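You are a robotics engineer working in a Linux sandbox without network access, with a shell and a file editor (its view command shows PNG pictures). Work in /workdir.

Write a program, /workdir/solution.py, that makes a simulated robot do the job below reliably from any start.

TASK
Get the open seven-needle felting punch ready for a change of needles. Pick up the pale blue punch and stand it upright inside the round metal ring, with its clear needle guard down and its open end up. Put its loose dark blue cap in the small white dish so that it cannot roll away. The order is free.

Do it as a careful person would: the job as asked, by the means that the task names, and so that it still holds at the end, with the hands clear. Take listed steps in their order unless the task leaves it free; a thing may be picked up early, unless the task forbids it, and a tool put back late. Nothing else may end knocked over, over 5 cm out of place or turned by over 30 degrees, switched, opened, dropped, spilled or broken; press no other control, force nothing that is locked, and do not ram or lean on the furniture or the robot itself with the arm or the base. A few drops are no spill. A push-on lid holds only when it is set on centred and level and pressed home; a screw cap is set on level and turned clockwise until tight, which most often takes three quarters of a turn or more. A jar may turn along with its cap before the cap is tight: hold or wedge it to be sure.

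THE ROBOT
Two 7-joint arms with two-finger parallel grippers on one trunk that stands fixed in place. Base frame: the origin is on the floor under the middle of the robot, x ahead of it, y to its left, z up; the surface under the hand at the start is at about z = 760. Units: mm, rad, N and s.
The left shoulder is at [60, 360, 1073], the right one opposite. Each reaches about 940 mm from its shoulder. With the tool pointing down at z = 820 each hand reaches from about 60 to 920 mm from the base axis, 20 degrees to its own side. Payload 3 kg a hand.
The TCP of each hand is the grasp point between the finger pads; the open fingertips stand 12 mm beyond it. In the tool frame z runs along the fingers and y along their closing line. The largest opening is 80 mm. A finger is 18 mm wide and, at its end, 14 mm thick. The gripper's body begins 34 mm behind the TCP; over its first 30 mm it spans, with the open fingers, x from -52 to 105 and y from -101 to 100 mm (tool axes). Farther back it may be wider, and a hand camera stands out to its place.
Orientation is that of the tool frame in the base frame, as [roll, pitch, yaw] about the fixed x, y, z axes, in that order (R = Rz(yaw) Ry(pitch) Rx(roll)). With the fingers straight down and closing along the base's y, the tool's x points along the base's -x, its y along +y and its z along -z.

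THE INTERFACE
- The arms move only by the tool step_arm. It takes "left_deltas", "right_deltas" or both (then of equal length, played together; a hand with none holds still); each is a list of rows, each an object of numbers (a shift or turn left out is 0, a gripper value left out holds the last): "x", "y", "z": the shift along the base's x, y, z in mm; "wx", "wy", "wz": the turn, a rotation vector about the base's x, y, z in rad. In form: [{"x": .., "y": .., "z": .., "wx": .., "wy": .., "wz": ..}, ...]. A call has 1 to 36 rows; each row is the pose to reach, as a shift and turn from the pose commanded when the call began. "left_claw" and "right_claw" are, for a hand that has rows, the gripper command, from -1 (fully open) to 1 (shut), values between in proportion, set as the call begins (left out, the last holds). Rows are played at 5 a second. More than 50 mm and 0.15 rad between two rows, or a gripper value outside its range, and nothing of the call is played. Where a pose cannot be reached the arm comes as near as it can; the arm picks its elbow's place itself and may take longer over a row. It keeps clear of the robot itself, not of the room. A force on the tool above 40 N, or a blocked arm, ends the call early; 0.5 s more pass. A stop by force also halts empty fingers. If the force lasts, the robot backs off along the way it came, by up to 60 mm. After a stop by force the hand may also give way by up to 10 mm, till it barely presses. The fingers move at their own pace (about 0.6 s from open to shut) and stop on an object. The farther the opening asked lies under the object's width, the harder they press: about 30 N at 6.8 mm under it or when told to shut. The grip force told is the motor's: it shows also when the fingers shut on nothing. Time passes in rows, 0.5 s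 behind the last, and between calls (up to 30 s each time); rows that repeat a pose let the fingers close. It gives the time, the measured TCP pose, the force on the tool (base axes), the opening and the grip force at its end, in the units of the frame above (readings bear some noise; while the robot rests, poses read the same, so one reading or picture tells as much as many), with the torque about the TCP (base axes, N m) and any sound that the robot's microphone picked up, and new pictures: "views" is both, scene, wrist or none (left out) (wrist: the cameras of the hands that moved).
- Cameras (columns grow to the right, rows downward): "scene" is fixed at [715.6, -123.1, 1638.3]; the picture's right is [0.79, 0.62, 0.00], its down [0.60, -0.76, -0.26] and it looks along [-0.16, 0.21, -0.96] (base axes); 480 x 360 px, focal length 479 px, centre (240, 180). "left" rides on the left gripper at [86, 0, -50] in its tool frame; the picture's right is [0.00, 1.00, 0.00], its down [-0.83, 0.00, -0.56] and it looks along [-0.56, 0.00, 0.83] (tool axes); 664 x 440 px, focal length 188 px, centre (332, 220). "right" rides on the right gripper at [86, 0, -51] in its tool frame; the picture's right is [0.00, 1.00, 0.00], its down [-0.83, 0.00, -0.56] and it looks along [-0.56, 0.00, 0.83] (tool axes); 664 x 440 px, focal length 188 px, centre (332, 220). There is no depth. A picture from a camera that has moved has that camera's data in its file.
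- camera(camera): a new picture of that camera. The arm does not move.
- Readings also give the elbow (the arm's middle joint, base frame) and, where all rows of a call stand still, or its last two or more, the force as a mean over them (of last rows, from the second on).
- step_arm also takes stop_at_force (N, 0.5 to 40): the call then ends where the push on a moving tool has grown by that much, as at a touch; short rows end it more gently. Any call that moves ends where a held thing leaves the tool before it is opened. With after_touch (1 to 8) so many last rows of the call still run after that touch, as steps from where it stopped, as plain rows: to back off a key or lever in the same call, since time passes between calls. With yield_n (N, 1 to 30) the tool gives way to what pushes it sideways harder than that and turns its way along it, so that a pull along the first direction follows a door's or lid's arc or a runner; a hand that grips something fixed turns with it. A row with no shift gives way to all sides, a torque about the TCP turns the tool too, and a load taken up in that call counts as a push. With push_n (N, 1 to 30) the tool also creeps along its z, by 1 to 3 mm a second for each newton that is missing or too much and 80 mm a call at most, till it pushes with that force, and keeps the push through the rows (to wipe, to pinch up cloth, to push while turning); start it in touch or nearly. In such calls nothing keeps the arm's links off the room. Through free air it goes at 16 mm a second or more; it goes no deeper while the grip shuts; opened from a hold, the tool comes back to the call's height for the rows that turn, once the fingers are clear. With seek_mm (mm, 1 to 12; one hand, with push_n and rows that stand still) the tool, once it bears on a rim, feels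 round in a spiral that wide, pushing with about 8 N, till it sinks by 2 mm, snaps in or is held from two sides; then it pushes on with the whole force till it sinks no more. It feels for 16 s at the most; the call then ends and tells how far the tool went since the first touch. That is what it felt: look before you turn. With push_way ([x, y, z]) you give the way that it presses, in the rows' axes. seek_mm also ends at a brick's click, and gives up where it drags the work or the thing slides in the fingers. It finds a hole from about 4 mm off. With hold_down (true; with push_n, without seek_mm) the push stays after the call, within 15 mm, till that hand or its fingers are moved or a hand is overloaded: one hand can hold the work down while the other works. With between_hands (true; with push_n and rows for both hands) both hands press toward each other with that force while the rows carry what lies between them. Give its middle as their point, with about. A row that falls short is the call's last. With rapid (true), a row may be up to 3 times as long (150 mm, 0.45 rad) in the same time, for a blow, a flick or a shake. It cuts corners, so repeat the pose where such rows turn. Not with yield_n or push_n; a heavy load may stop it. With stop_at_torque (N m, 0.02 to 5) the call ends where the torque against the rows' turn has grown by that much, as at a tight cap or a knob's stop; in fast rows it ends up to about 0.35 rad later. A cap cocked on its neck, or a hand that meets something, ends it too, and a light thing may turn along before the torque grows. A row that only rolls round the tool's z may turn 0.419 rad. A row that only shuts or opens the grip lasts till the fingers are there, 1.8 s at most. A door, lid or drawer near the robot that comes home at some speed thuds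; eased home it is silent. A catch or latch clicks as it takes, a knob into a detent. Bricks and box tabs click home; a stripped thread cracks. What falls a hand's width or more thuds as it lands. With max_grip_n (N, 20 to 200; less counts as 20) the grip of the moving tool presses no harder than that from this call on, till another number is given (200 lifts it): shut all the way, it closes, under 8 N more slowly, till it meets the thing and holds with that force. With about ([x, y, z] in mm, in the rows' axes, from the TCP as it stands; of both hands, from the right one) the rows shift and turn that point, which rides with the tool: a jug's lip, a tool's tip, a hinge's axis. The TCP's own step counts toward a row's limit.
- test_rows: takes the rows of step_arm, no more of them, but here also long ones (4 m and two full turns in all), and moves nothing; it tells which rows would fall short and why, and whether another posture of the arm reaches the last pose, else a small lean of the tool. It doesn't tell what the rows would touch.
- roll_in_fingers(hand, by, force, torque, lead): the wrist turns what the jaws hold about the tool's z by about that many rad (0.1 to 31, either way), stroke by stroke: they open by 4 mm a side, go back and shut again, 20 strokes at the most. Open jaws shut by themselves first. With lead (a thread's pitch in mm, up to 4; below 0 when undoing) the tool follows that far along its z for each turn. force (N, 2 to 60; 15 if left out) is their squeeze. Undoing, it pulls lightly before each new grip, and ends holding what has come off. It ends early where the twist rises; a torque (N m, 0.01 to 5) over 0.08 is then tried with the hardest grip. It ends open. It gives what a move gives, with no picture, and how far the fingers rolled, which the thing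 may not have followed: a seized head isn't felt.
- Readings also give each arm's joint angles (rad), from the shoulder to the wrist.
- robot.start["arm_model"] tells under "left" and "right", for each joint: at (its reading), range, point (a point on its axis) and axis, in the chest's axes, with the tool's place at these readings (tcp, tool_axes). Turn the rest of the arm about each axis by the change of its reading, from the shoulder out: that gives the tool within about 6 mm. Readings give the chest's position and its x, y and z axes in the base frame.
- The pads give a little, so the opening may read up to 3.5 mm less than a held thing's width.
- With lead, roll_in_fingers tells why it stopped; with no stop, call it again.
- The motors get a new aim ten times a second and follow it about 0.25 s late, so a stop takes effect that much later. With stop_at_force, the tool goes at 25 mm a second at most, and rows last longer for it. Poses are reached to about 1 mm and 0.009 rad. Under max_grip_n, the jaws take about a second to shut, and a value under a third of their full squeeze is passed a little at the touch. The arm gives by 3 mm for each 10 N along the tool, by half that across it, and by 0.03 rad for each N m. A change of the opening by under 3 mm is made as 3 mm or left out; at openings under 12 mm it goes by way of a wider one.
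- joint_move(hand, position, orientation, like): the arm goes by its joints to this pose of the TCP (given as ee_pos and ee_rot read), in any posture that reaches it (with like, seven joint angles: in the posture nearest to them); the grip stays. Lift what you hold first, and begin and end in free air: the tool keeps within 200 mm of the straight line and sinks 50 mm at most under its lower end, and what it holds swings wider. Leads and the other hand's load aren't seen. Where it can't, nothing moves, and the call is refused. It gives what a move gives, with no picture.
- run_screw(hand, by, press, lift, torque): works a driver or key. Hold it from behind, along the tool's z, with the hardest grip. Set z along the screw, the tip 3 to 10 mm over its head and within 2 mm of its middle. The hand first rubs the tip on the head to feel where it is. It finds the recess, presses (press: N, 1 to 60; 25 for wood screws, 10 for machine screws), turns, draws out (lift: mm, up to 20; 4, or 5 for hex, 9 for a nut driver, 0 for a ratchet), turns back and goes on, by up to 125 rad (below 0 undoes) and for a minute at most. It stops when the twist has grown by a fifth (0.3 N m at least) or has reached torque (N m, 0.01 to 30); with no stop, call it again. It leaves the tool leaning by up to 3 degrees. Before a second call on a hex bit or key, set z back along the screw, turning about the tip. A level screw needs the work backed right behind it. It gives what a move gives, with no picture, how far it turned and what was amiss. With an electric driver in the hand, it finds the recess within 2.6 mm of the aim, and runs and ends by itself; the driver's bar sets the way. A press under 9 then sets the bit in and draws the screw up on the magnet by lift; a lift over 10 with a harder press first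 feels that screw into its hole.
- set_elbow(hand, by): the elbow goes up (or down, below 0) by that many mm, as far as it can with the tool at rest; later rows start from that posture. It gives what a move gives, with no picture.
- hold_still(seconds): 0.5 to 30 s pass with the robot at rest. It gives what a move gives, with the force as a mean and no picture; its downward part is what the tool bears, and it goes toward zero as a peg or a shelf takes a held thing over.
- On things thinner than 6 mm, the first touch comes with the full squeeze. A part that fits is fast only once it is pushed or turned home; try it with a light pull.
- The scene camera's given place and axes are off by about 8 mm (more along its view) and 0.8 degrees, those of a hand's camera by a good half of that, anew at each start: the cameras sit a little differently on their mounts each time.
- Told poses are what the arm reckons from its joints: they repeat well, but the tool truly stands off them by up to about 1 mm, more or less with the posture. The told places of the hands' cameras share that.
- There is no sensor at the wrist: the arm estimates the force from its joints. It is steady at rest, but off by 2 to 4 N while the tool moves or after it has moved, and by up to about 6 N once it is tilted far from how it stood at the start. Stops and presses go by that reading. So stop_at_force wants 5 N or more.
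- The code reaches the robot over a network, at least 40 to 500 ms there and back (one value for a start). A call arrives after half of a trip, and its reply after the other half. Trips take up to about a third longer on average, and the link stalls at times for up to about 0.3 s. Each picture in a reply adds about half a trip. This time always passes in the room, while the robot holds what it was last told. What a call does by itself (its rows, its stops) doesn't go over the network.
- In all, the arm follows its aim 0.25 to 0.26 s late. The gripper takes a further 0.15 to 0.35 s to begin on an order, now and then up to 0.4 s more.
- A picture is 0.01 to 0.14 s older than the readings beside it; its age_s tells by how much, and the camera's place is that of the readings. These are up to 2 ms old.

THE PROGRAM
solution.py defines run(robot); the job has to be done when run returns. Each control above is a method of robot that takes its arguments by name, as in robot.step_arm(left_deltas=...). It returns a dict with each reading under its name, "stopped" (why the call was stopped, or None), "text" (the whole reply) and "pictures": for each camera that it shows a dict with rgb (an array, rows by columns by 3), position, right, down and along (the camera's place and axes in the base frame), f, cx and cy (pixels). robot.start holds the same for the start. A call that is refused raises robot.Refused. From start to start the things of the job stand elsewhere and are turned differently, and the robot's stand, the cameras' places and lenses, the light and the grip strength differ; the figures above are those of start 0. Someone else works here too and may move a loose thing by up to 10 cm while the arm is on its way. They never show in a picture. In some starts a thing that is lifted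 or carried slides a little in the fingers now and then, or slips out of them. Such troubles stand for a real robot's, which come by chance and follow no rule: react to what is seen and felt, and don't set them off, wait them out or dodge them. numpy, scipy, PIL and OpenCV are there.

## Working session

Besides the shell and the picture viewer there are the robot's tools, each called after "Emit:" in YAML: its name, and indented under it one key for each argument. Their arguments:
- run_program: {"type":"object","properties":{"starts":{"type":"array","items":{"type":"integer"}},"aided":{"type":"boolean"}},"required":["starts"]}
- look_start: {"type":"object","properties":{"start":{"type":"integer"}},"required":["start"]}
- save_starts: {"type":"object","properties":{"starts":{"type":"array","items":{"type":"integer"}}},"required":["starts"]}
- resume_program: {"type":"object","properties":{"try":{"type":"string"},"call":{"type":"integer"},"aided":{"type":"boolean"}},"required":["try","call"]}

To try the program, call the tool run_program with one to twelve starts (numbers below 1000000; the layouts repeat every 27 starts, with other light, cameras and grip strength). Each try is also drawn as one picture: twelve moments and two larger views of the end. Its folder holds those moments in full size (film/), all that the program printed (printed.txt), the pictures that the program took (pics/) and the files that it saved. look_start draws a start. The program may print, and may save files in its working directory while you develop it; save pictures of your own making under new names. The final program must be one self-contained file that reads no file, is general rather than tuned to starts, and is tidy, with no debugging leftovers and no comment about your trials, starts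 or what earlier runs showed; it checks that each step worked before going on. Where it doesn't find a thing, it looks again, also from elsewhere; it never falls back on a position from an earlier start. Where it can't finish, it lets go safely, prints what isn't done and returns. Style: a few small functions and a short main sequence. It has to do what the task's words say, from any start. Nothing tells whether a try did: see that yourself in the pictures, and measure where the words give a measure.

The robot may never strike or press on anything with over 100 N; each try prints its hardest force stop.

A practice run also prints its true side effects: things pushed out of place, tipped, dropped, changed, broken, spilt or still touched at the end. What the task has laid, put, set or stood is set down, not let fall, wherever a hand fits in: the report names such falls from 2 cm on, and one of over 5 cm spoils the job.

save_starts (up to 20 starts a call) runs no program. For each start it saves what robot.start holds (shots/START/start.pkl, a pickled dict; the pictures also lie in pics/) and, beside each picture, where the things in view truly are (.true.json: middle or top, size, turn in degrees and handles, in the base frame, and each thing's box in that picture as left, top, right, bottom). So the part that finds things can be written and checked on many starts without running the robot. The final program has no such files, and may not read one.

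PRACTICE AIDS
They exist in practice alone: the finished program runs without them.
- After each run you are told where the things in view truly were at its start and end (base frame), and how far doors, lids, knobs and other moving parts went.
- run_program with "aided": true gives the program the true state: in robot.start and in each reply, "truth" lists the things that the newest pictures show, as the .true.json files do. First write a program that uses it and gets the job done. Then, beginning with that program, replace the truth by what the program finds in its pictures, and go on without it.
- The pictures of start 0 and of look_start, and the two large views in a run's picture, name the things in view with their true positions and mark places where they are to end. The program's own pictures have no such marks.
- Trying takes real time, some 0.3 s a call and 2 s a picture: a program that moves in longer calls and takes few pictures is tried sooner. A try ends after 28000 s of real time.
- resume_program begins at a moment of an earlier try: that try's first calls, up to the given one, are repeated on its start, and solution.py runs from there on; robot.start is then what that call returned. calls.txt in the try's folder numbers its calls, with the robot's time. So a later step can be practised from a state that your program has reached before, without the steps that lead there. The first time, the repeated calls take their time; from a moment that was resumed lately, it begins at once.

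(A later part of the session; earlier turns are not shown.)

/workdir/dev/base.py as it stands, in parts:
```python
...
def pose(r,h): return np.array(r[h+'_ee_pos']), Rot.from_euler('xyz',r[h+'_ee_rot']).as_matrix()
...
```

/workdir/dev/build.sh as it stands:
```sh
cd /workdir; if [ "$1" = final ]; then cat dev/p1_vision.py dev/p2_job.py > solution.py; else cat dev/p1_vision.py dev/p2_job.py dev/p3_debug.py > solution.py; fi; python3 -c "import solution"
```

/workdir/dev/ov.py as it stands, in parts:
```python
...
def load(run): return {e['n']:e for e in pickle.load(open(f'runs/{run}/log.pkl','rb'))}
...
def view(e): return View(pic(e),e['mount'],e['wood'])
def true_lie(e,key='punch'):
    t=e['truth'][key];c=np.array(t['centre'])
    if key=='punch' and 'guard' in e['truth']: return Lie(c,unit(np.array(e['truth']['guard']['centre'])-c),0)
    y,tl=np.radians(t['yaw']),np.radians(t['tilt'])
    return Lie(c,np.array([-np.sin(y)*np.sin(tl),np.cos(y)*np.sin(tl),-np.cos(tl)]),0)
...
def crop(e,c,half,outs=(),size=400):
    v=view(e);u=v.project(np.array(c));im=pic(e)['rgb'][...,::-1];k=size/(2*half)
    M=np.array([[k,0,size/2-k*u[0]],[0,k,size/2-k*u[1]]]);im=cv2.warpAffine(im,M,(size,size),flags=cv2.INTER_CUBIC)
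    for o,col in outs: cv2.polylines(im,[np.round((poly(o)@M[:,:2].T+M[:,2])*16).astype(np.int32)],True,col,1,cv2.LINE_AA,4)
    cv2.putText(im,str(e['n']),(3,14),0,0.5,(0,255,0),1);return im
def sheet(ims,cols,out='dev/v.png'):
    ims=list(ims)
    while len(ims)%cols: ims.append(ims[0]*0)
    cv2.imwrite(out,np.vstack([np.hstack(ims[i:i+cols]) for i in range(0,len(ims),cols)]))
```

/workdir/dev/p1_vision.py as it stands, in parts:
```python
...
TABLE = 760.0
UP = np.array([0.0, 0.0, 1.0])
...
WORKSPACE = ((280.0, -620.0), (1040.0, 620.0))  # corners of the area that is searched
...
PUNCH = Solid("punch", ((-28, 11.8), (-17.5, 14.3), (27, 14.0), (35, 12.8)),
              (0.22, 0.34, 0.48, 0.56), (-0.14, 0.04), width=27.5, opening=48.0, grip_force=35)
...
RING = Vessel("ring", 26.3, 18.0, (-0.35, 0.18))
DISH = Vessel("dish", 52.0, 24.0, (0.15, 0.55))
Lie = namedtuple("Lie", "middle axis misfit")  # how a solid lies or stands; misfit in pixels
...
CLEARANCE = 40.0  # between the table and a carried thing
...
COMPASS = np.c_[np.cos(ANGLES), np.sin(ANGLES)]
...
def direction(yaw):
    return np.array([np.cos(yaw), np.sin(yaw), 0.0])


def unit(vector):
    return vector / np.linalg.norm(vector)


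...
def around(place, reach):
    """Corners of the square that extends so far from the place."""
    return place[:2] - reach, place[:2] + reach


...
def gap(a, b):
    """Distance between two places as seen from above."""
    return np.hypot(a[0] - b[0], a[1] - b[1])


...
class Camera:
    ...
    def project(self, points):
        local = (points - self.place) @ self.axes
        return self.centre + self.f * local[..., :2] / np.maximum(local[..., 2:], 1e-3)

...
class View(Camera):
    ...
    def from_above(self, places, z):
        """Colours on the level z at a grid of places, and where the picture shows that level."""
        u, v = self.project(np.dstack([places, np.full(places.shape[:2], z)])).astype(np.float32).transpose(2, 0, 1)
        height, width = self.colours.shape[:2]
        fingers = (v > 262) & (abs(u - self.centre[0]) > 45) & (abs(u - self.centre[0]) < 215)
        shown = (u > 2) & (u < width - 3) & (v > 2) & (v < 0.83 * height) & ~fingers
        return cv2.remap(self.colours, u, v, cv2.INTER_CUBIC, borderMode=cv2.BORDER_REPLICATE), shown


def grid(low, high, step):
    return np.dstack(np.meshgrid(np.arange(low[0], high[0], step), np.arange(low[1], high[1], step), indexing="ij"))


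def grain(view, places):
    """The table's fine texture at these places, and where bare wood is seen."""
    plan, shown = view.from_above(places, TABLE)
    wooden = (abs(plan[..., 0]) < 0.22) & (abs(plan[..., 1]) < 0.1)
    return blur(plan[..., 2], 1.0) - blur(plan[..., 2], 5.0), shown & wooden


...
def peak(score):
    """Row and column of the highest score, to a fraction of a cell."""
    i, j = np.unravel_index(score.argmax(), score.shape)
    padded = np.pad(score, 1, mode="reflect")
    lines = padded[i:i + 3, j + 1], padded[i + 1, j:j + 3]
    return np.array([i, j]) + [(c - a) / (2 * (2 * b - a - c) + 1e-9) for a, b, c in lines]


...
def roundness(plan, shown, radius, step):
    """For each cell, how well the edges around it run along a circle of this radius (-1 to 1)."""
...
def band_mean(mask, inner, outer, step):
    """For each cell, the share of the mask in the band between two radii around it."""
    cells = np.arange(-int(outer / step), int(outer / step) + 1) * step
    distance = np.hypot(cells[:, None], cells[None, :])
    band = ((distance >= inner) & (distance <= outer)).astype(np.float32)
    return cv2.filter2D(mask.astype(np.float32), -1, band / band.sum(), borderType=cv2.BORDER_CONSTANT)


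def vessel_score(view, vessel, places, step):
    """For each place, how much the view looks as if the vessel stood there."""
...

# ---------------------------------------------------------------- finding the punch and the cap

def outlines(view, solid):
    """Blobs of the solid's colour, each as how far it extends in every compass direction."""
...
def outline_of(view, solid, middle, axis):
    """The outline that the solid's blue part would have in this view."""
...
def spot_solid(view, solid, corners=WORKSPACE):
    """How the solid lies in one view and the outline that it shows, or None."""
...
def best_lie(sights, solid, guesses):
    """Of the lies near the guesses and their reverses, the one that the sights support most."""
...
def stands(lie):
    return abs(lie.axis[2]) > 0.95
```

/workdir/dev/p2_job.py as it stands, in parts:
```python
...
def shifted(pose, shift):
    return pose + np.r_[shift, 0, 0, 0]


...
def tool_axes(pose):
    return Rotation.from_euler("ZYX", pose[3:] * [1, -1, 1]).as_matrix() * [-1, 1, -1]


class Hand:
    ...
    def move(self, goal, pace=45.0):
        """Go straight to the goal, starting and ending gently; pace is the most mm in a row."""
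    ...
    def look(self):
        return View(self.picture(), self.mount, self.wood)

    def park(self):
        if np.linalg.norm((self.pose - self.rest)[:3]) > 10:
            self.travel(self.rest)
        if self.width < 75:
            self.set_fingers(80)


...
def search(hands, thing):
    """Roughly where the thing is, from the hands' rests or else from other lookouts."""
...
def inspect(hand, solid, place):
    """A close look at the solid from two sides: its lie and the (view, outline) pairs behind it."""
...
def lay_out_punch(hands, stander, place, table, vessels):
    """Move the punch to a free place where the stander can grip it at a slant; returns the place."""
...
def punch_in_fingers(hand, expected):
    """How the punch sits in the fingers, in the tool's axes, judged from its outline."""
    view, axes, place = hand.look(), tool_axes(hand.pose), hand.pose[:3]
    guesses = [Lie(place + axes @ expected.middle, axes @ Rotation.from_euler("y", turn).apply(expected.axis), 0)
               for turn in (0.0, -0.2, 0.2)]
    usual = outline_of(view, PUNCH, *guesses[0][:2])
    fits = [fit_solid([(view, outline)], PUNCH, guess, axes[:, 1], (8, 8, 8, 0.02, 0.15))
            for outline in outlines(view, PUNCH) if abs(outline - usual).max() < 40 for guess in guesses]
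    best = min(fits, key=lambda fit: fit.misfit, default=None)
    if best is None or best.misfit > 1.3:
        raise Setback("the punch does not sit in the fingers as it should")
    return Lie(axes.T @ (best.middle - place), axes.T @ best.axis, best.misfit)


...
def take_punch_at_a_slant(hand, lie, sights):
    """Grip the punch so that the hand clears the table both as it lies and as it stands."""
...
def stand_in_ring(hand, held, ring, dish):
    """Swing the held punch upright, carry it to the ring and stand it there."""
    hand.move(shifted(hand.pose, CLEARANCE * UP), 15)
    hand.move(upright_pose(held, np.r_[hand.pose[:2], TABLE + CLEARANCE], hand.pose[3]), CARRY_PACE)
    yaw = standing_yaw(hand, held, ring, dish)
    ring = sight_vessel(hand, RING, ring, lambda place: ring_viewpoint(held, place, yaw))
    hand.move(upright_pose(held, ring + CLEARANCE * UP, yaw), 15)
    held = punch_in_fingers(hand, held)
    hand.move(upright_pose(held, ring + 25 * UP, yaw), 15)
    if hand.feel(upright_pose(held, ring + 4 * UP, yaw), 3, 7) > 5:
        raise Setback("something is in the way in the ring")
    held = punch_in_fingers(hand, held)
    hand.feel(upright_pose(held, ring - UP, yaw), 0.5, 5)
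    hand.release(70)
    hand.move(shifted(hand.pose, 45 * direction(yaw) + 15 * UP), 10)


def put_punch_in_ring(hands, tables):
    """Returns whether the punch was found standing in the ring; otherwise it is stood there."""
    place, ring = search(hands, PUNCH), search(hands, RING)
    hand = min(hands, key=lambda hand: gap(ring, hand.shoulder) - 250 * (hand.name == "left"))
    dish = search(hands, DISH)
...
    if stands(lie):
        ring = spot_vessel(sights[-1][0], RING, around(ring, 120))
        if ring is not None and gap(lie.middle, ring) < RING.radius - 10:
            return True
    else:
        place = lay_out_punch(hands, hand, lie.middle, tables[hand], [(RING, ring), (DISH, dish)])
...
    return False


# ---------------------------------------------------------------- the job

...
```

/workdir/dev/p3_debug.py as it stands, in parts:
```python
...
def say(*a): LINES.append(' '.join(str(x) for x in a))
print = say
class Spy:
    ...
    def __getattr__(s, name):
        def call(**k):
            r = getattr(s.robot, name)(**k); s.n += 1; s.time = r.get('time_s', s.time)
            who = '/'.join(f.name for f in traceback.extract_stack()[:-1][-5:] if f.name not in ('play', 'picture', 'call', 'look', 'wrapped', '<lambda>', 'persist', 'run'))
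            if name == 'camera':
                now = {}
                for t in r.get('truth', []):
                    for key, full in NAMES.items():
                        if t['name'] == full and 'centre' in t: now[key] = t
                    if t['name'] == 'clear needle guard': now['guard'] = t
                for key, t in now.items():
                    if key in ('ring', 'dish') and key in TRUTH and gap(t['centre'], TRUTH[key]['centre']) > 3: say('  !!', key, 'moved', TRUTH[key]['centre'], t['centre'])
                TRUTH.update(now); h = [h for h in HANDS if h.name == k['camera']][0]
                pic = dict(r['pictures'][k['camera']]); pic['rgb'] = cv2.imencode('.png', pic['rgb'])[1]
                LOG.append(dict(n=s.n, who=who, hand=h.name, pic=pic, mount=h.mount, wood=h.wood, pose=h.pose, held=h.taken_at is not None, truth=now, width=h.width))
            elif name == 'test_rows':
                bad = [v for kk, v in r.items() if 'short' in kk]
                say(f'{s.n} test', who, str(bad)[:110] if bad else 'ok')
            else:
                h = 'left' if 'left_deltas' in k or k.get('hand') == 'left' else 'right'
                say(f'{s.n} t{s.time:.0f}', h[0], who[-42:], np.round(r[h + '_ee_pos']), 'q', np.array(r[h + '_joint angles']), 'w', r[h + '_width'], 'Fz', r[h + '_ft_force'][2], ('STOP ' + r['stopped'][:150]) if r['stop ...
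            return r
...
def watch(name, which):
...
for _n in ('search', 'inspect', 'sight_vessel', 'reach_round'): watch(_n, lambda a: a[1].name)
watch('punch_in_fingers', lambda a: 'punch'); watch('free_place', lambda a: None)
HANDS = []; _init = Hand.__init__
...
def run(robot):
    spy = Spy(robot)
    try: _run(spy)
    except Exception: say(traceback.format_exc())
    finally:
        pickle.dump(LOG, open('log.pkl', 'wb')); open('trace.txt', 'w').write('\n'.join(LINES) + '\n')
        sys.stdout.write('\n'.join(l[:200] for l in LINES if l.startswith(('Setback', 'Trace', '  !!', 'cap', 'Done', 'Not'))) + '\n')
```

Emit:
run_program:
  starts: [8,0]
  aided: true

```text
start 8: the program ran to its end; ended at 307 s after 170 calls; force stops 0; side effects: none; picture: runs/008_start8/film.png
truly, at the start (base frame, mm): seven-needle felting punch middle [844.0, -31.0, 786.0], turned 36.0 degrees; round felting mould top [507.0, 217.0, 759.0], turned -108.0 degrees; punch cap middle [789.0, -177.0, 775.0], turned -85.0 degrees; sorting dish middle [628.0, -405.0, 772.0], turned 82.0 degrees; round felting mould middle [507.0, 217.0, 769.0], turned -108.0 degrees; clear needle guard middle [818.0, 5.0, 786.0], slid to -0.0 (shut 0.0, open 22.0); guard lock collar middle [826.0, -5.0, 786.0], turned to -0.0 degrees (shut 0.0, open 60.0); yellow wool tuft middle [821.0, 380.0, 769.0]; lilac wool tuft middle [767.0, 450.0, 771.0]; white foam block middle [827.0, -303.0, 770.0]; felting pad middle [883.0, -34.0, 766.0]; square shade card middle [924.0, 12.0, 772.0], its own corners [[861.0, 14.0, 772.0], [926.0, -50.0, 772.0], [986.0, 10.0, 772.0], [921.0, 74.0, 772.0]], 100% lying open; brown wool tuft middle [891.0, 417.0, 771.0]
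truly, at the end (base frame, mm): seven-needle felting punch middle [511.0, 223.0, 821.0], turned -32.0 degrees; round felting mould top [507.0, 218.0, 759.0], turned -108.0 degrees; punch cap middle [626.0, -404.0, 778.0], turned -94.0 degrees; sorting dish middle [628.0, -405.0, 772.0], turned 82.0 degrees; clear needle guard middle [511.0, 223.0, 776.0], slid to -0.0 (shut 0.0, open 22.0); round felting mould middle [507.0, 218.0, 769.0], turned -108.0 degrees; lilac wool tuft middle [767.0, 450.0, 771.0]
truly, parts that move: clear needle guard slides from 0 (shut) to 22 (open) mm: -0 at the start, -0 to 5.3 on the way, -0 at the end; guard lock collar turns from 0 (shut) to 60 (open) degrees: -0 at the start, -0 to -0 on the way, 0 at the end; kitchen scale tare button slides from 0 (shut) to 2 (open) mm: -0 at the start, -0 to -0 on the way, -0 at the end; tool drawer slides from 0 (shut) to 300 (open) mm: 0 at the start, 0 to 0 on the way, 0 at the end
Traceback (most recent call last):
  File "solution.py", line 887, in run
    try: _run(spy)
         ~~~~^^^^^
  File "solution.py", line 830, in run
    punch_done = persist(hands, lambda attempt: p

start 0: the program ran to its end; ended at 311 s after 135 calls; force stops 0; side effects: none; picture: runs/008_start0/film.png
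truly, at the start (base frame, mm): seven-needle felting punch middle [744.0, 19.0, 786.0], turned 36.0 degrees; round felting mould top [744.0, 192.0, 759.0], turned 75.0 degrees; punch cap middle [689.0, -127.0, 775.0], turned -85.0 degrees; sorting dish middle [524.0, -15.0, 772.0], turned 80.0 degrees; yellow wool tuft middle [721.0, 430.0, 769.0]; lilac wool tuft middle [668.0, 500.0, 771.0]; round felting mould middle [744.0, 192.0, 769.0], turned 75.0 degrees; brown wool tuft middle [791.0, 467.0, 771.0]; white foam block middle [727.0, -253.0, 770.0]; wooden holder handle middle [713.0, -99.0, 773.0], turned -90.0 degrees; kitchen scale tare button middle [664.0, 585.0, 779.0], slid to -0.0 (shut 0.0, open 2.0); slim wooden needle holder middle [713.0, -80.0, 766.0], turned 89.0 degrees; folded pipe cleaner middle [822.0, -194.0, 809.0]; wooden three-needle holder middle [745.0, -99.0, 773.0], turned -90.0 degrees; leather thumb guard middle [759.0, -137.0, 764.0]; clear needle guard middle [718.0, 55.0, 786.0], slid to -0.0 (shut 0.0, open 22.0)
truly, at the end (base frame, mm): seven-needle felting punch middle [740.0, 198.0, 821.0], turned -1.0 degrees; round felting mould top [744.0, 192.0, 759.0], turned 75.0 degrees; punch cap middle [524.0, -15.0, 778.0], turned -53.0 degrees; sorting dish middle [524.0, -15.0, 772.0], turned 80.0 degrees; lilac wool tuft middle [668.0, 500.0, 771.0]; white foam block middle [727.0, -253.0, 770.0]; yellow wool tuft middle [721.0, 430.0, 769.0]; round felting mould middle [744.0, 192.0, 769.0], turned 75.0 degrees; kitchen scale tare button middle [664.0, 585.0, 779.0], slid to -0.0 (shut 0.0, open 2.0)
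truly, parts that move: kitchen scale tare button slides from 0 (shut) to 2 (open) mm: -0 at the start, -0 to -0 on the way, -0 at the end; clear needle guard slides from 0 (shut) to 22 (open) mm: -0 at the start, -0 to 10.8 on the way, -0 at the end; guard lock collar turns from 0 (shut) to 60 (open) degrees: -0 at the start, -0 to -0 on the way, 0 at the end
Traceback (most recent call last):
  File "solution.py", line 887, in run
    try: _run(spy)
         ~~~~^^^^^
  File "solution.py", line 830, in run
    punch_done = persist(hands, lambda attempt: p
```

```bash
cd /workdir; cat > dev/tr.sh <<'E'
# usage: tr.sh run from-pattern   (trace without the plain travel lines)
sed -n "/$2/,\$p" runs/$1/trace.txt | grep -v "travel/move\|park/set_f" | sed 's/put_punch_in_ring\///; s/put_cap_in_dish\///; s/stopped in row/row/; s/the force on the tool changed by as much as was asked.*/force/' | cut -c1-${3:-175}
E
sh dev/tr.sh 008_start8 "search punch" | grep -v " test " | head -70; sh dev/tr.sh 008_start0 "search punch" | grep "=\|STOP\|Setb"
```

```text
   = search punch [862.5 -48.8 776.4]  | true ([844.0, -31.0, 786.0], 36.0, 90)
   = search ring [507.9 216.7 760. ]  | true ([507.0, 217.0, 769.0], -108.0, 0)
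   = search dish [ 624.5 -404.8  760. ]  | true ([628.0, -405.0, 772.0], 82.0, 0)
   = inspect punch Lie([845.  -32.3 785.8] [-61.   79.1   4.6] m0.63)  | true ([844.0, -31.0, 786.0], 36.0, 90)
   = inspect punch Lie([844.9 -32.3 786. ] [-61.8  78.4   6. ] m0.49)  | true ([844.0, -31.0, 786.0], 36.0, 90)
   = free_place None [644. 284. 760.]  | true None
83 t129 l lay_out_punch/reach_round/set_fingers [724. -10. 910.] q [ 0.6  0.9 -0.1  1.2  0.1  1.1  0.3] w 47.9 Fz 0.9  
87 t136 l lay_out_punch/reach_round/move [837. -21. 826.] q [ 0.4  1.2  0.2  0.9  0.1  0.6 -0.6] w 47.9 Fz 0.2  
88 t139 l lay_out_punch/reach_round/feel [836. -22. 791.] q [ 0.4  1.3  0.1  0.8  0.1  0.6 -0.6] w 47.9 Fz 1.1  
   = reach_round punch Lie([844.  -31.4 786.2] [-59.2  80.6   1.5] m0.62)  | true ([844.0, -31.0, 786.0], 36.0, 90)
89 t141 l nch_in_ring/lay_out_punch/grip/set_fingers [836. -22. 791.] q [ 0.4  1.3  0.1  0.8  0.1  0.6 -0.6] w 26.2 Fz 1.1  
90 t142 l lay_out_punch/move [836. -22. 816.] q [ 0.4  1.3  0.1  0.9  0.1  0.6 -0.6] w 26.2 Fz -2.0  
91 t148 l lay_out_punch/move [648. 294. 816.] q [-0.6  0.7  0.6  1.9  0.1  0.8 -2.1] w 25.8 Fz 0.5  
92 t150 l _punch_in_ring/lay_out_punch/set_down/feel [649. 295. 782.] q [-0.5  0.8  0.6  1.9  0.   0.8 -2.1] w 25.8 Fz 0.6  
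93 t152 l _punch_in_ring/lay_out_punch/set_down/feel [649. 295. 782.] q [-0.5  0.8  0.6  1.9  0.   0.8 -2.1] w 25.8 Fz 1.4 STOP row 4 (left hand): force
94 t154 l lay_out_punch/set_down/release/set_fingers [649. 295. 782.] q [-0.5  0.8  0.6  1.9  0.   0.8 -2.1] w 47.9 Fz 1.1  
95 t156 l _punch_in_ring/lay_out_punch/set_down/move [648. 294. 842.] q [-0.6  0.7  0.6  1.9  0.1  0.9 -2.1] w 47.9 Fz -1.2  
   = inspect punch Lie([645.5 286.  774.3] [37.4 92.6  4.8] m0.41)  | true ([645.0, 286.0, 774.0], -23.0, 90)
102 t170 l e_punch_at_a_slant/reach_round/set_fingers [674. 245. 910.] q [ 0.1  0.4  0.1  1.9 -0.1  0.8  0.4] w 47.9 Fz 0.4  
106 t178 l take_punch_at_a_slant/reach_round/move [646. 285. 812.] q [ 0.4  0.5 -0.3  2.1 -0.5  0.5  1.8] w 47.9 Fz 2.1  
107 t181 l take_punch_at_a_slant/reach_round/feel [644. 286. 776.] q [ 0.4  0.6 -0.3  2.1 -0.5  0.4  1.8] w 47.9 Fz 2.7  
   = reach_round punch Lie([645.4 286.2 774. ] [39.  92.1  1.2] m0.48)  | true ([645.0, 286.0, 774.0], -23.0, 90)
108 t183 l ing/take_punch_at_a_slant/grip/set_fingers [644. 286. 776.] q [ 0.4  0.6 -0.3  2.1 -0.5  0.4  1.8] w 26.6 Fz 2.4  
109 t185 l stand_in_ring/move [644. 285. 817.] q [ 0.4  0.5 -0.3  2.1 -0.5  0.5  1.8] w 26.6 Fz -0.4  
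110 t190 l stand_in_ring/move [646. 288. 861.] q [-0.5  0.9  0.5  1.6  0.6  1.5  0.7] w 25.8 Fz -0.6  
112 t193 l stand_in_ring/sight_vessel/move [542. 329. 862.] q [-0.7  0.6  0.4  2.   0.7  1.4  0.6] w 25.8 Fz -0.6  
   = sight_vessel ring [506.7 217.8 760. ]  | true ([507.0, 217.0, 769.0], -108.0, 0)
114 t197 l stand_in_ring/move [508. 220. 862.] q [-0.6  0.5  0.6  2.2  0.9  1.2  0.5] w 25.8 Fz -0.9  
   = punch_in_fingers punch Lie([9.5 0.1 2.5] [-85.7   1.5  51.5] m0.71) gamma 31.0 lean -69.2 world [506.  214.5 870.1] | true ([507.0, 217.0, 866.0], -32.0, 1)
116 t200 l stand_in_ring/move [509. 224. 839.] q [-0.5  0.5  0.5  2.3  0.9  1.   0.6] w 25.8 Fz 0.6  
117 t202 l stand_in_ring/feel [510. 224. 818.] q [-0.5  0.6  0.5  2.3  0.9  1.   0.5] w 25.8 Fz 0.8  
   = punch_in_fingers punch Lie([10.2  0.3  2. ] [-85.1   2.1  52.5] m0.70) gamma 31.6 lean -59.3 world [507.9 217.3 825.4] | true ([509.0, 220.0, 821.0], -31.0, 11)
119 t205 l stand_in_ring/feel [510. 224. 813.] q [-0.5  0.6  0.5  2.2  0.8  1.   0.6] w 25.8 Fz 1.1  
120 t208 l _in_ring/stand_in_ring/release/set_fingers [510. 224. 813.] q [-0.5  0.6  0.5  2.2  0.8  1.   0.6] w 70.3 Fz 0.2  
121 t210 l stand_in_ring/move [523. 267. 827.] q [-0.6  0.5  0.5  2.2  0.8  1.1  0.6] w 70.3 Fz -0.8  
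   = search punch [509.7 223.4 820.7]  | true ([510.0, 223.0, 821.0], -32.0, 0)
   = search ring [891.1 421.3 760. ]  | true ([507.0, 218.0, 769.0], -108.0, 0)
   = search dish [ 624.6 -404.4  760. ]  | true ([628.0, -405.0, 772.0], 82.0, 0)
   = inspect punch Lie([510.1 222.8 819.7] [   0.1   -1.4 -100. ] m0.60)  | true ([510.0, 223.0, 821.0], -32.0, 0)
151 t263 l e_punch_at_a_slant/reach_round/set_fingers [532. 180. 910.] q [-0.2  0.2  0.6  2.4 -0.1  0.6  0.4] w 47.9 Fz 0.4  
156 t274 l take_punch_at_a_slant/reach_round/move [510. 226. 856.] q [-0.6  0.5  0.6  2.3  1.1  1.1  0.5] w 47.9 Fz 1.0  
157 t276 l take_punch_at_a_slant/reach_round/feel [510. 225. 820.] q [-0.6  0.6  0.5  2.3  1.1  1.   0.4] w 47.9 Fz 1.1  
   = reach_round punch Lie([510.3 222.9 819.3] [   1.1   -0.4 -100. ] m0.72)  | true ([510.0, 223.0, 821.0], -32.0, 0)
158 t279 l ing/take_punch_at_a_slant/grip/set_fingers [510. 225. 820.] q [-0.6  0.6  0.5  2.3  1.1  1.   0.4] w 27.0 Fz 1.5  
159 t281 l stand_in_ring/move [510. 225. 860.] q [-0.6  0.5  0.6  2.3  1.1  1.1  0.5] w 27.0 Fz -1.6  
160 t282 l stand_in_ring/move [511. 227. 862.] q [-0.6  0.5  0.6  2.3  1.1  1.1  0.5] w 27.0 Fz -0.1  
161 t283 l back_off/move [511. 227. 862.] q [-0.6  0.5  0.6  2.3  1.1  1.1  0.5] w 27.0 Fz -0.2  
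162 t285 l back_off/move [510. 225. 862.] q [-0.6  0.5  0.6  2.3  1.1  1.1  0.5] w 27.0 Fz 0.2  
163 t287 l back_off/set_down/feel [510. 224. 826.] q [-0.6  0.6  0.5  2.3  1.1  1.   0.4] w 27.0 Fz 0.2  
164 t291 l back_off/set_down/feel [511. 225. 817.] q [-0.6  0.6  0.5  2.3  1.1  1.   0.4] w 27.0 Fz 1.2 STOP row 16 (left hand): force
165 t293 l back_off/set_down/release/set_fingers [511. 225. 817.] q [-0.6  0.6  0.5  2.3  1.1  1.   0.4] w 39.1 Fz 0.4  
166 t296 l back_off/set_down/move [510. 225. 877.] q [-0.6  0.4  0.6  2.4  1.2  1.1  0.5] w 39.1 Fz -1.0  
Traceback (most recent call last):
  File "solution.py", line 887, in run
    try: _run(spy)
         ~~~~^^^^^
  File "solution.py", line 830, in run
    punch_done = persist(hands, lambda attempt: put_punch_in_ring(hands, tables))
  File "solution.py", line 814, in persist
    if step(attempt):
       ~~~~^^^^^^^^^
  File "solution.py", line 830, in <lambda>
    punch_done = persist(hands, lambda attempt: put_punch_in_ring(hands, tables))
                                                ~~~~~~~~~~~~~~~~~^^^^^^^^^^^^^^^
  File "solution.py", line 804, in put_punch_in_ring
    stand_in_ring(hand, take_punch_at_a_slant(hand, lie, sights), ring, dish)
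    ~~~~~~~~~~~~~^^^^^^^^^^^^^^^^^^^^^^^^^^^^^^^^^^^^^^^^^^^^^^^^^^^^^^^^^^^^
  File "solution.py", line 778, in stand_in_ring
    yaw = standing_yaw(hand, held, ring, dish)
  File "solution.py", line 748, in standing_yaw
   = search punch [758.4   5.4 775.9]  | true ([744.0, 19.0, 786.0], 36.0, 90)
75 t168 l _punch_in_ring/lay_out_punch/set_down/feel [597. 190. 778.] q [ 0.1  0.6  0.2  2.1 -0.2  0.5 -1.7] w 25.8 Fz 3.3 STOP row 8 (left hand): force
   = inspect punch Lie([586.4 186.  775.4] [50.8 86.1  3.7] m0.44)  | true ([586.0, 185.0, 774.0], -31.0, 90)
   = reach_round punch Lie([586.4 186.  774.3] [51.4 85.8  1.1] m0.50)  | true ([586.0, 185.0, 774.0], -31.0, 90)
   = sight_vessel ring [743.4 192.4 760. ]  | true ([744.0, 192.0, 769.0], 75.0, 0)
   = punch_in_fingers punch Lie([ 4.5 -0.2  0.7] [-89.2   0.3  45.2] m0.56) gamma 26.9 lean -69.5 world [743.6 192.2 866. ] | true ([743.0, 192.0, 862.0], 0.0, 0)
   = punch_in_fingers punch Lie([ 5.2 -0.1  0.6] [-89.   -0.4  45.6] m0.47) gamma 27.1 lean -63.3 world [743.6 192.2 826. ] | true ([743.0, 193.0, 822.0], 0.0, 6)
101 t228 l stand_in_ring/feel [743. 195. 818.] q [-0.2  0.9  0.3  1.7  1.3  0.9  0.8] w 26.4 Fz 3.1 STOP row 11 (left hand): force
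   = search punch [739.6 198.9 820.2]  | true ([742.0, 197.0, 821.0], 0.0, 0)
   = search ring [791.1 471.8 760. ]  | true ([744.0, 192.0, 769.0], 75.0, 0)
   = search dish [521.4  -8.7 760. ]  | true ([524.0, -15.0, 772.0], 80.0, 0)
   = inspect punch Lie([742.3 197.4 819.8] [  -0.9   -0.1 -100. ] m0.51)  | true ([742.0, 197.0, 821.0], 0.0, 0)
   = reach_round punch Lie([742.4 197.2 819.6] [   0.7    0.1 -100. ] m0.77)  | true ([742.0, 197.0, 821.0], 0.0, 0)
    punch_done = persist(hands, lambda attempt: put_punch_in_ring(hands, tables))
    punch_done = persist(hands, lambda attempt: put_punch_in_ring(hands, tables))
    yaw = standing_yaw(hand, held, ring, dish)
    usual = np.clip(1.75 + (gap(ring, hand.shoulder) - 550) / 500, 1.5, 2.25)
```

```bash
cd /workdir; python3 - <<'E'
import sys;sys.path.insert(0,'/workdir/dev')
from ov import *
ims=[]
for run in('008_start8','008_start0'):
    L=load(run)
    for n,e in L.items():
        if 'punch_in_fingers' in e['who']:
            v=view(e);t=true_lie(e);print(n,t,list(e['truth']))
            m=outline_of(v,PUNCH,*t[:2]);O=[o for o in outlines(v,PUNCH) if abs(o-m).max()<20]
            for o in O: print((o-m)[::4])
            ims.append(crop(e,t.middle,90,[(m,(0,255,0))]+[(o,(0,0,255)) for o in O[:1]],400))
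    e=[e for e in L.values() if 'sight_vessel' in e['who']][-1];ims.append(crop(e,e['pose'][:3],200,[],400))
sheet(ims,3)
E
```

```text
115 Lie(middle=array([507., 217., 866.]), axis=array([ 0.,  0., -1.]), misfit=0) ['punch', 'cap', 'dish', 'guard', 'ring']
[  2.9  -0.1 -12.8  -3.9   2.3   0.6   2.    1.2]
[  1.9  -0.1 -12.8  -3.9   1.3   0.6   2.    1.2]
118 Lie(middle=array([509., 220., 821.]), axis=array([ 0.1,  0.2, -1. ]), misfit=0) ['punch', 'cap', 'dish', 'guard', 'ring']
[  2.7   0.3 -12.   -2.3   3.1  -0.4  -0.2  -0.8]
[  1.7   0.3 -13.   -3.7   2.1  -0.4  -0.2  -0.8]
97 Lie(middle=array([743., 192., 862.]), axis=array([ 0.,  0., -1.]), misfit=0) ['punch', 'cap', 'dish', 'guard', 'ring']
[ 0.4  3.   2.6  6.2  2.8 -1.4 -2.9 -3.9]
[ 0.4  3.   1.6  6.2  2.8 -1.4 -2.9 -3.9]
100 Lie(middle=array([743., 193., 822.]), axis=array([-0. ,  0.1, -1. ]), misfit=0) ['punch', 'cap', 'dish', 'guard', 'ring']
[ 0.7  2.1  2.2  3.5  2.7  0.1 -0.7 -1.1]
[ 0.7  2.1  1.2  3.5  1.7  0.1 -0.7 -1.1]
```

View /workdir/dev/v.png

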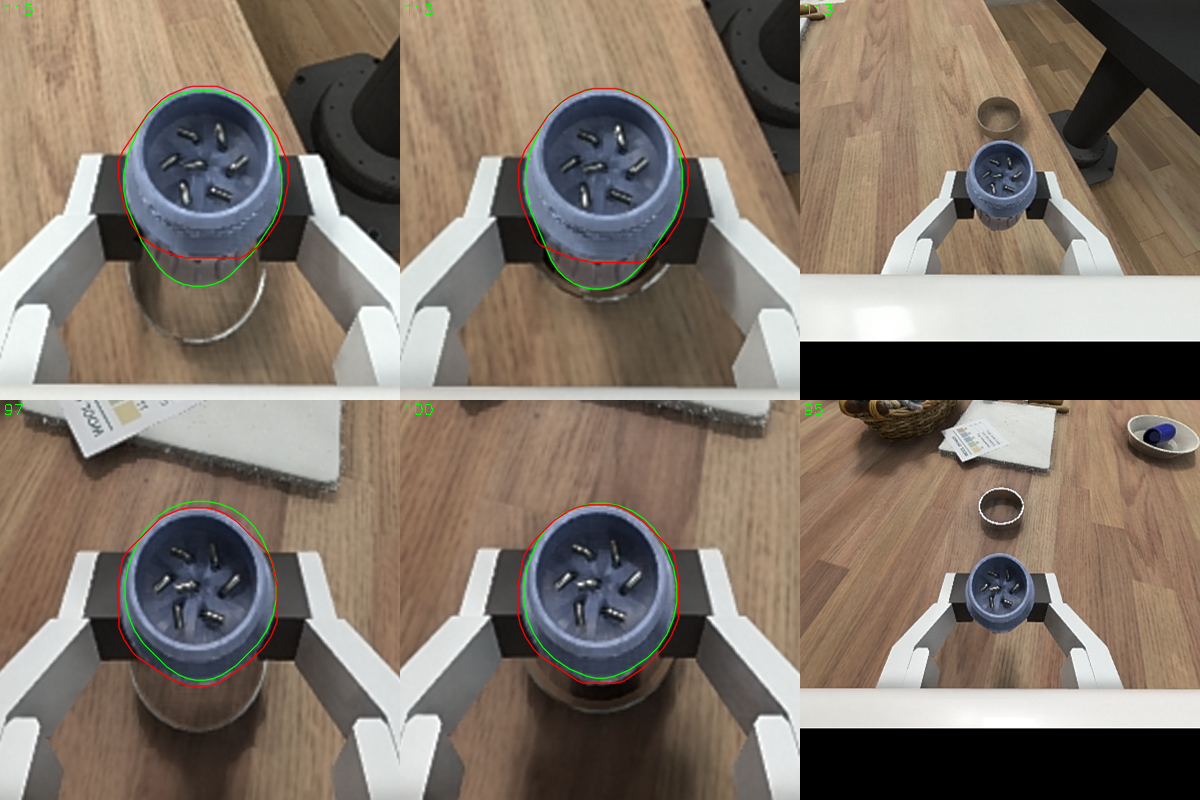

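```bash
cd /workdir; python3 - <<'E'
import sys;sys.path.insert(0,'/workdir/dev')
from ov import *
ims=[]
for run in('008_start8','008_start0'):
    L=load(run);n0=[n for n,e in L.items() if 'punch_in_fingers' in e['who']][-1];k=0
    for n,e in L.items():
        if n>n0 and 'ring' in e['truth']:
            v=view(e);r=np.array(e['truth']['ring']['centre']);P=grid(*WORKSPACE,2.);S=vessel_score(v,RING,P,2.)
            near=np.linalg.norm(P-r[:2],axis=2)<8;i=np.unravel_index(np.where(near,0,S).argmax(),S.shape)
            print(n,e['hand'],e['who'][-22:],'true %.2f false %.2f'%(S[near].max(),S[i]),P[i])
            if S[i]>0.5 and k==0: ims+= [crop(e,[*P[i],770],30,[],300),crop(e,r,45,[],300)];k=1
            if 'look_over' in e['who']: ims.append(crop(e,r+[0,0,25],90,[],300))
sheet(ims,4)
E
```

```text
126 left t_punch_in_ring/search true 0.19 false 0.28 [468. 276.]
127 left t_punch_in_ring/search true 0.19 false 0.27 [468. 278.]
128 right t_punch_in_ring/search true 0.48 false 0.29 [ 410. -328.]
130 left t_punch_in_ring/search true 0.26 false 0.49 [888. 418.]
133 right t_punch_in_ring/search true 0.43 false 0.27 [512. 192.]
136 left t_punch_in_ring/search true 0.30 false 0.30 [492. 222.]
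139 right t_punch_in_ring/search true 0.44 false 0.38 [ 950. -192.]
142 left t_punch_in_ring/search true 0.16 false 0.52 [892. 422.]
144 left t_punch_in_ring/search true 0.17 false 0.30 [410.  32.]
145 right t_punch_in_ring/search true 0.51 false 0.32 [ 408. -466.]
147 left inspect/look_over true 0.24 false 0.30 [498. 230.]
149 left inspect/look_over true 0.37 false 0.31 [496. 224.]
155 left at_a_slant/reach_round true 0.21 false 0.29 [878.  88.]
108 left t_punch_in_ring/search true 0.33 false 0.58 [790. 472.]
109 left t_punch_in_ring/search true 0.32 false 0.55 [792. 472.]
110 left t_punch_in_ring/search true 0.32 false 0.55 [790. 472.]
112 left inspect/look_over true 0.21 false 0.43 [786. 456.]
114 left inspect/look_over true 0.34 false 0.40 [774. 140.]
120 left at_a_slant/reach_round true 0.23 false 0.35 [742. 140.]
```

View /workdir/dev/v.png

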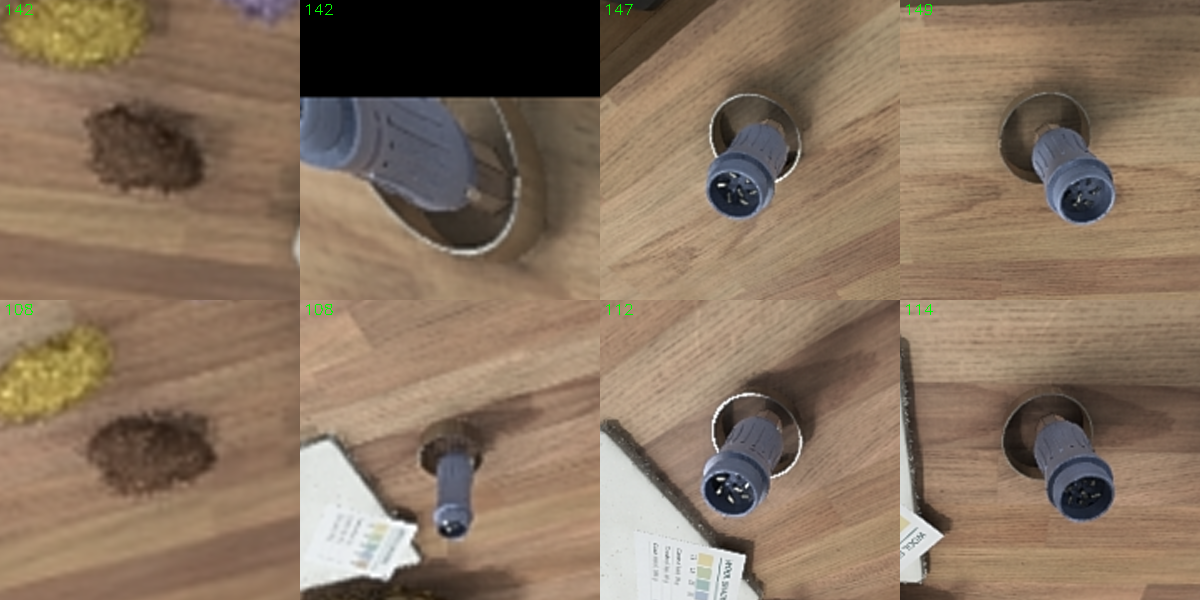

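```bash
cd /workdir; python3 - <<'E'
import sys;sys.path.insert(0,'/workdir/dev')
from ov import *
for run,ns in(('008_start8',(147,149)),('008_start0',(112,114))):
    L=load(run);r=np.array(L[ns[0]]['truth']['ring']['centre']);P=grid(*around(r,70),1.5)
    S=[roundness(*view(L[n]).from_above(P,778),26.3,1.5) for n in ns]
    near=np.linalg.norm(P-r[:2],axis=2)<6
    for nm,s in(('a',S[0]),('b',S[1]),('min',np.minimum(*S)),('mean',np.mean(S,axis=0))):
        print(nm,'true %.2f false %.2f'%(s[near].max(),s[~near].max()),P[0,0]+1.5*peak(s)-r[:2])
E
```

```text
a true 0.41 false 0.39 [ 1.2 -0.8]
b true 0.55 false 0.48 [ 0.2 -1. ]
min true 0.41 false 0.33 [ 1.2 -0.8]
mean true 0.48 false 0.36 [ 0.6 -0.9]
a true 0.44 false 0.40 [-0.3  1.8]
b true 0.50 false 0.43 [0.4 0.2]
min true 0.43 false 0.38 [0.4 1.4]
mean true 0.46 false 0.39 [0.4 0.7]
```

```bash
cd /workdir; python3 - <<'E'
s=open('dev/p1_vision.py').read()
s=s.replace('''# ---------------------------------------------------------------- finding the punch and the cap
''','''def ring_runs_round(sights, lie):
    """Whether the sights of the standing punch show the ring's rim around its foot."""
    step, level = 1.5, TABLE + RING.height
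    places = grid(*around(lie.middle, 60), step)
    round_edges, seen = 0.0, 0.0
    for view, outline in sights:
        plan, shown = view.from_above(places, level)
        shown &= (view.project(raised(places, level)) @ COMPASS.T > outline + 3).any(axis=2)
        round_edges += roundness(plan, shown, RING.radius, step)
        seen += band_mean(shown, RING.radius - step, RING.radius + step, step)
    near = np.linalg.norm(places - lie.middle[:2], axis=2) < RING.radius - 6
    return (round_edges / np.maximum(seen, 1))[near].max() > 0.45


# ---------------------------------------------------------------- finding the punch and the cap
''')
s=s.replace("u, v = self.project(np.dstack([places, np.full(places.shape[:2], z)])).astype","u, v = self.project(raised(places, z)).astype")
s=s.replace('''def grain(view, places):''','''def raised(places, z):
    return np.dstack([places, np.full(places.shape[:2], z)])


def grain(view, places):''')
open('dev/p1_vision.py','w').write(s)
s=open('dev/p2_job.py').read()
a=s.index('    place, ring = search(hands, PUNCH), search(hands, RING)');b=s.index('# ---------------------------------------------------------------- the job')
s=s[:a]+'''    place = search(hands, PUNCH)
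    hand = min(hands, key=lambda hand: gap(place, hand.shoulder))
    lie, sights = inspect(hand, PUNCH, place)
    hand.park()
    if stands(lie) and ring_runs_round(sights, lie):
        return True
    place, ring, dish = lie.middle, search(hands, RING), search(hands, DISH)
    hand = min(hands, key=lambda hand: gap(ring, hand.shoulder) - 250 * (hand.name == "left"))
    if not stands(lie):
        place = lay_out_punch(hands, hand, place, tables[hand], [(RING, ring), (DISH, dish)])
    stand_in_ring(hand, take_punch_at_a_slant(hand, *inspect(hand, PUNCH, place)), ring, dish)
    return False


'''+s[b:]
s=s.replace('''    view, axes, place = hand.look(), tool_axes(hand.pose), hand.pose[:3]
''','''    view, axes, place = hand.look(), tool_axes(hand.pose), hand.pose[:3]
    return expected
''')
s=s.replace('''    hand.move(shifted(hand.pose, CLEARANCE * UP), 15)
    hand.move(upright_pose''','''    held = punch_in_fingers(hand, held)
    hand.move(shifted(hand.pose, CLEARANCE * UP), 15)
    hand.move(upright_pose''')
open('dev/p2_job.py','w').write(s)
s=open('dev/p3_debug.py').read()
s=s.replace('''                TRUTH.update(now); h = [h for h in HANDS if h.name == k['camera']][0]
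''','''                TRUTH.update(now); h = [h for h in HANDS if h.name == k['camera']][0]
                if h.taken_at is not None:
                    ax = tool_axes(h.pose)
                    for key in ('punch', 'cap'):
                        if key in now and np.linalg.norm(now[key]['centre'] - h.pose[:3]) < 45:
                            g = unit(ax.T @ (np.array(now['guard']['centre']) - now['punch']['centre'])) if key == 'punch' and 'guard' in now else None
                            say('   # held', key, ax.T @ (now[key]['centre'] - h.pose[:3]), g is not None and round(np.degrees(np.arctan2(g[2], -g[0])), 1), 'tilt', now[key]['tilt'])
''')
s=s.replace("watch('punch_in_fingers', lambda a: 'punch'); ","")
s=s.replace("except Exception: say(traceback.format_exc())","except Exception: say('Trace', traceback.format_exc()[-600:])")
open('dev/p3_debug.py','w').write(s)
E
sh dev/build.sh; python3 - <<'E'
import sys;sys.path.insert(0,'/workdir/dev')
from ov import *
import p1_vision
for run,ns in(('008_start8',(147,149)),('008_start0',(112,114))):
    L=load(run);V=[view(L[n]) for n in ns];F=[spot_solid(v,PUNCH) for v in V];S=[(v,f[1]) for v,f in zip(V,F)];l=best_lie(S,PUNCH,[f[0] for f in F])
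    print(l,ring_runs_round(S,l),[ring_runs_round(S,Lie(l.middle+40*direction(a),l.axis,0)) for a in range(6)])
E
```

```text
Lie(middle=array([510.1, 222.8, 819.7]), axis=array([ 0., -0., -1.]), misfit=np.float64(0.5983306801445295)) True [np.False_, np.False_, np.False_, np.False_, np.False_, np.False_]
Lie(middle=array([742.3, 197.4, 819.8]), axis=array([-0., -0., -1.]), misfit=np.float64(0.5068143284251037)) True [np.False_, np.False_, np.False_, np.False_, np.False_, np.False_]
```

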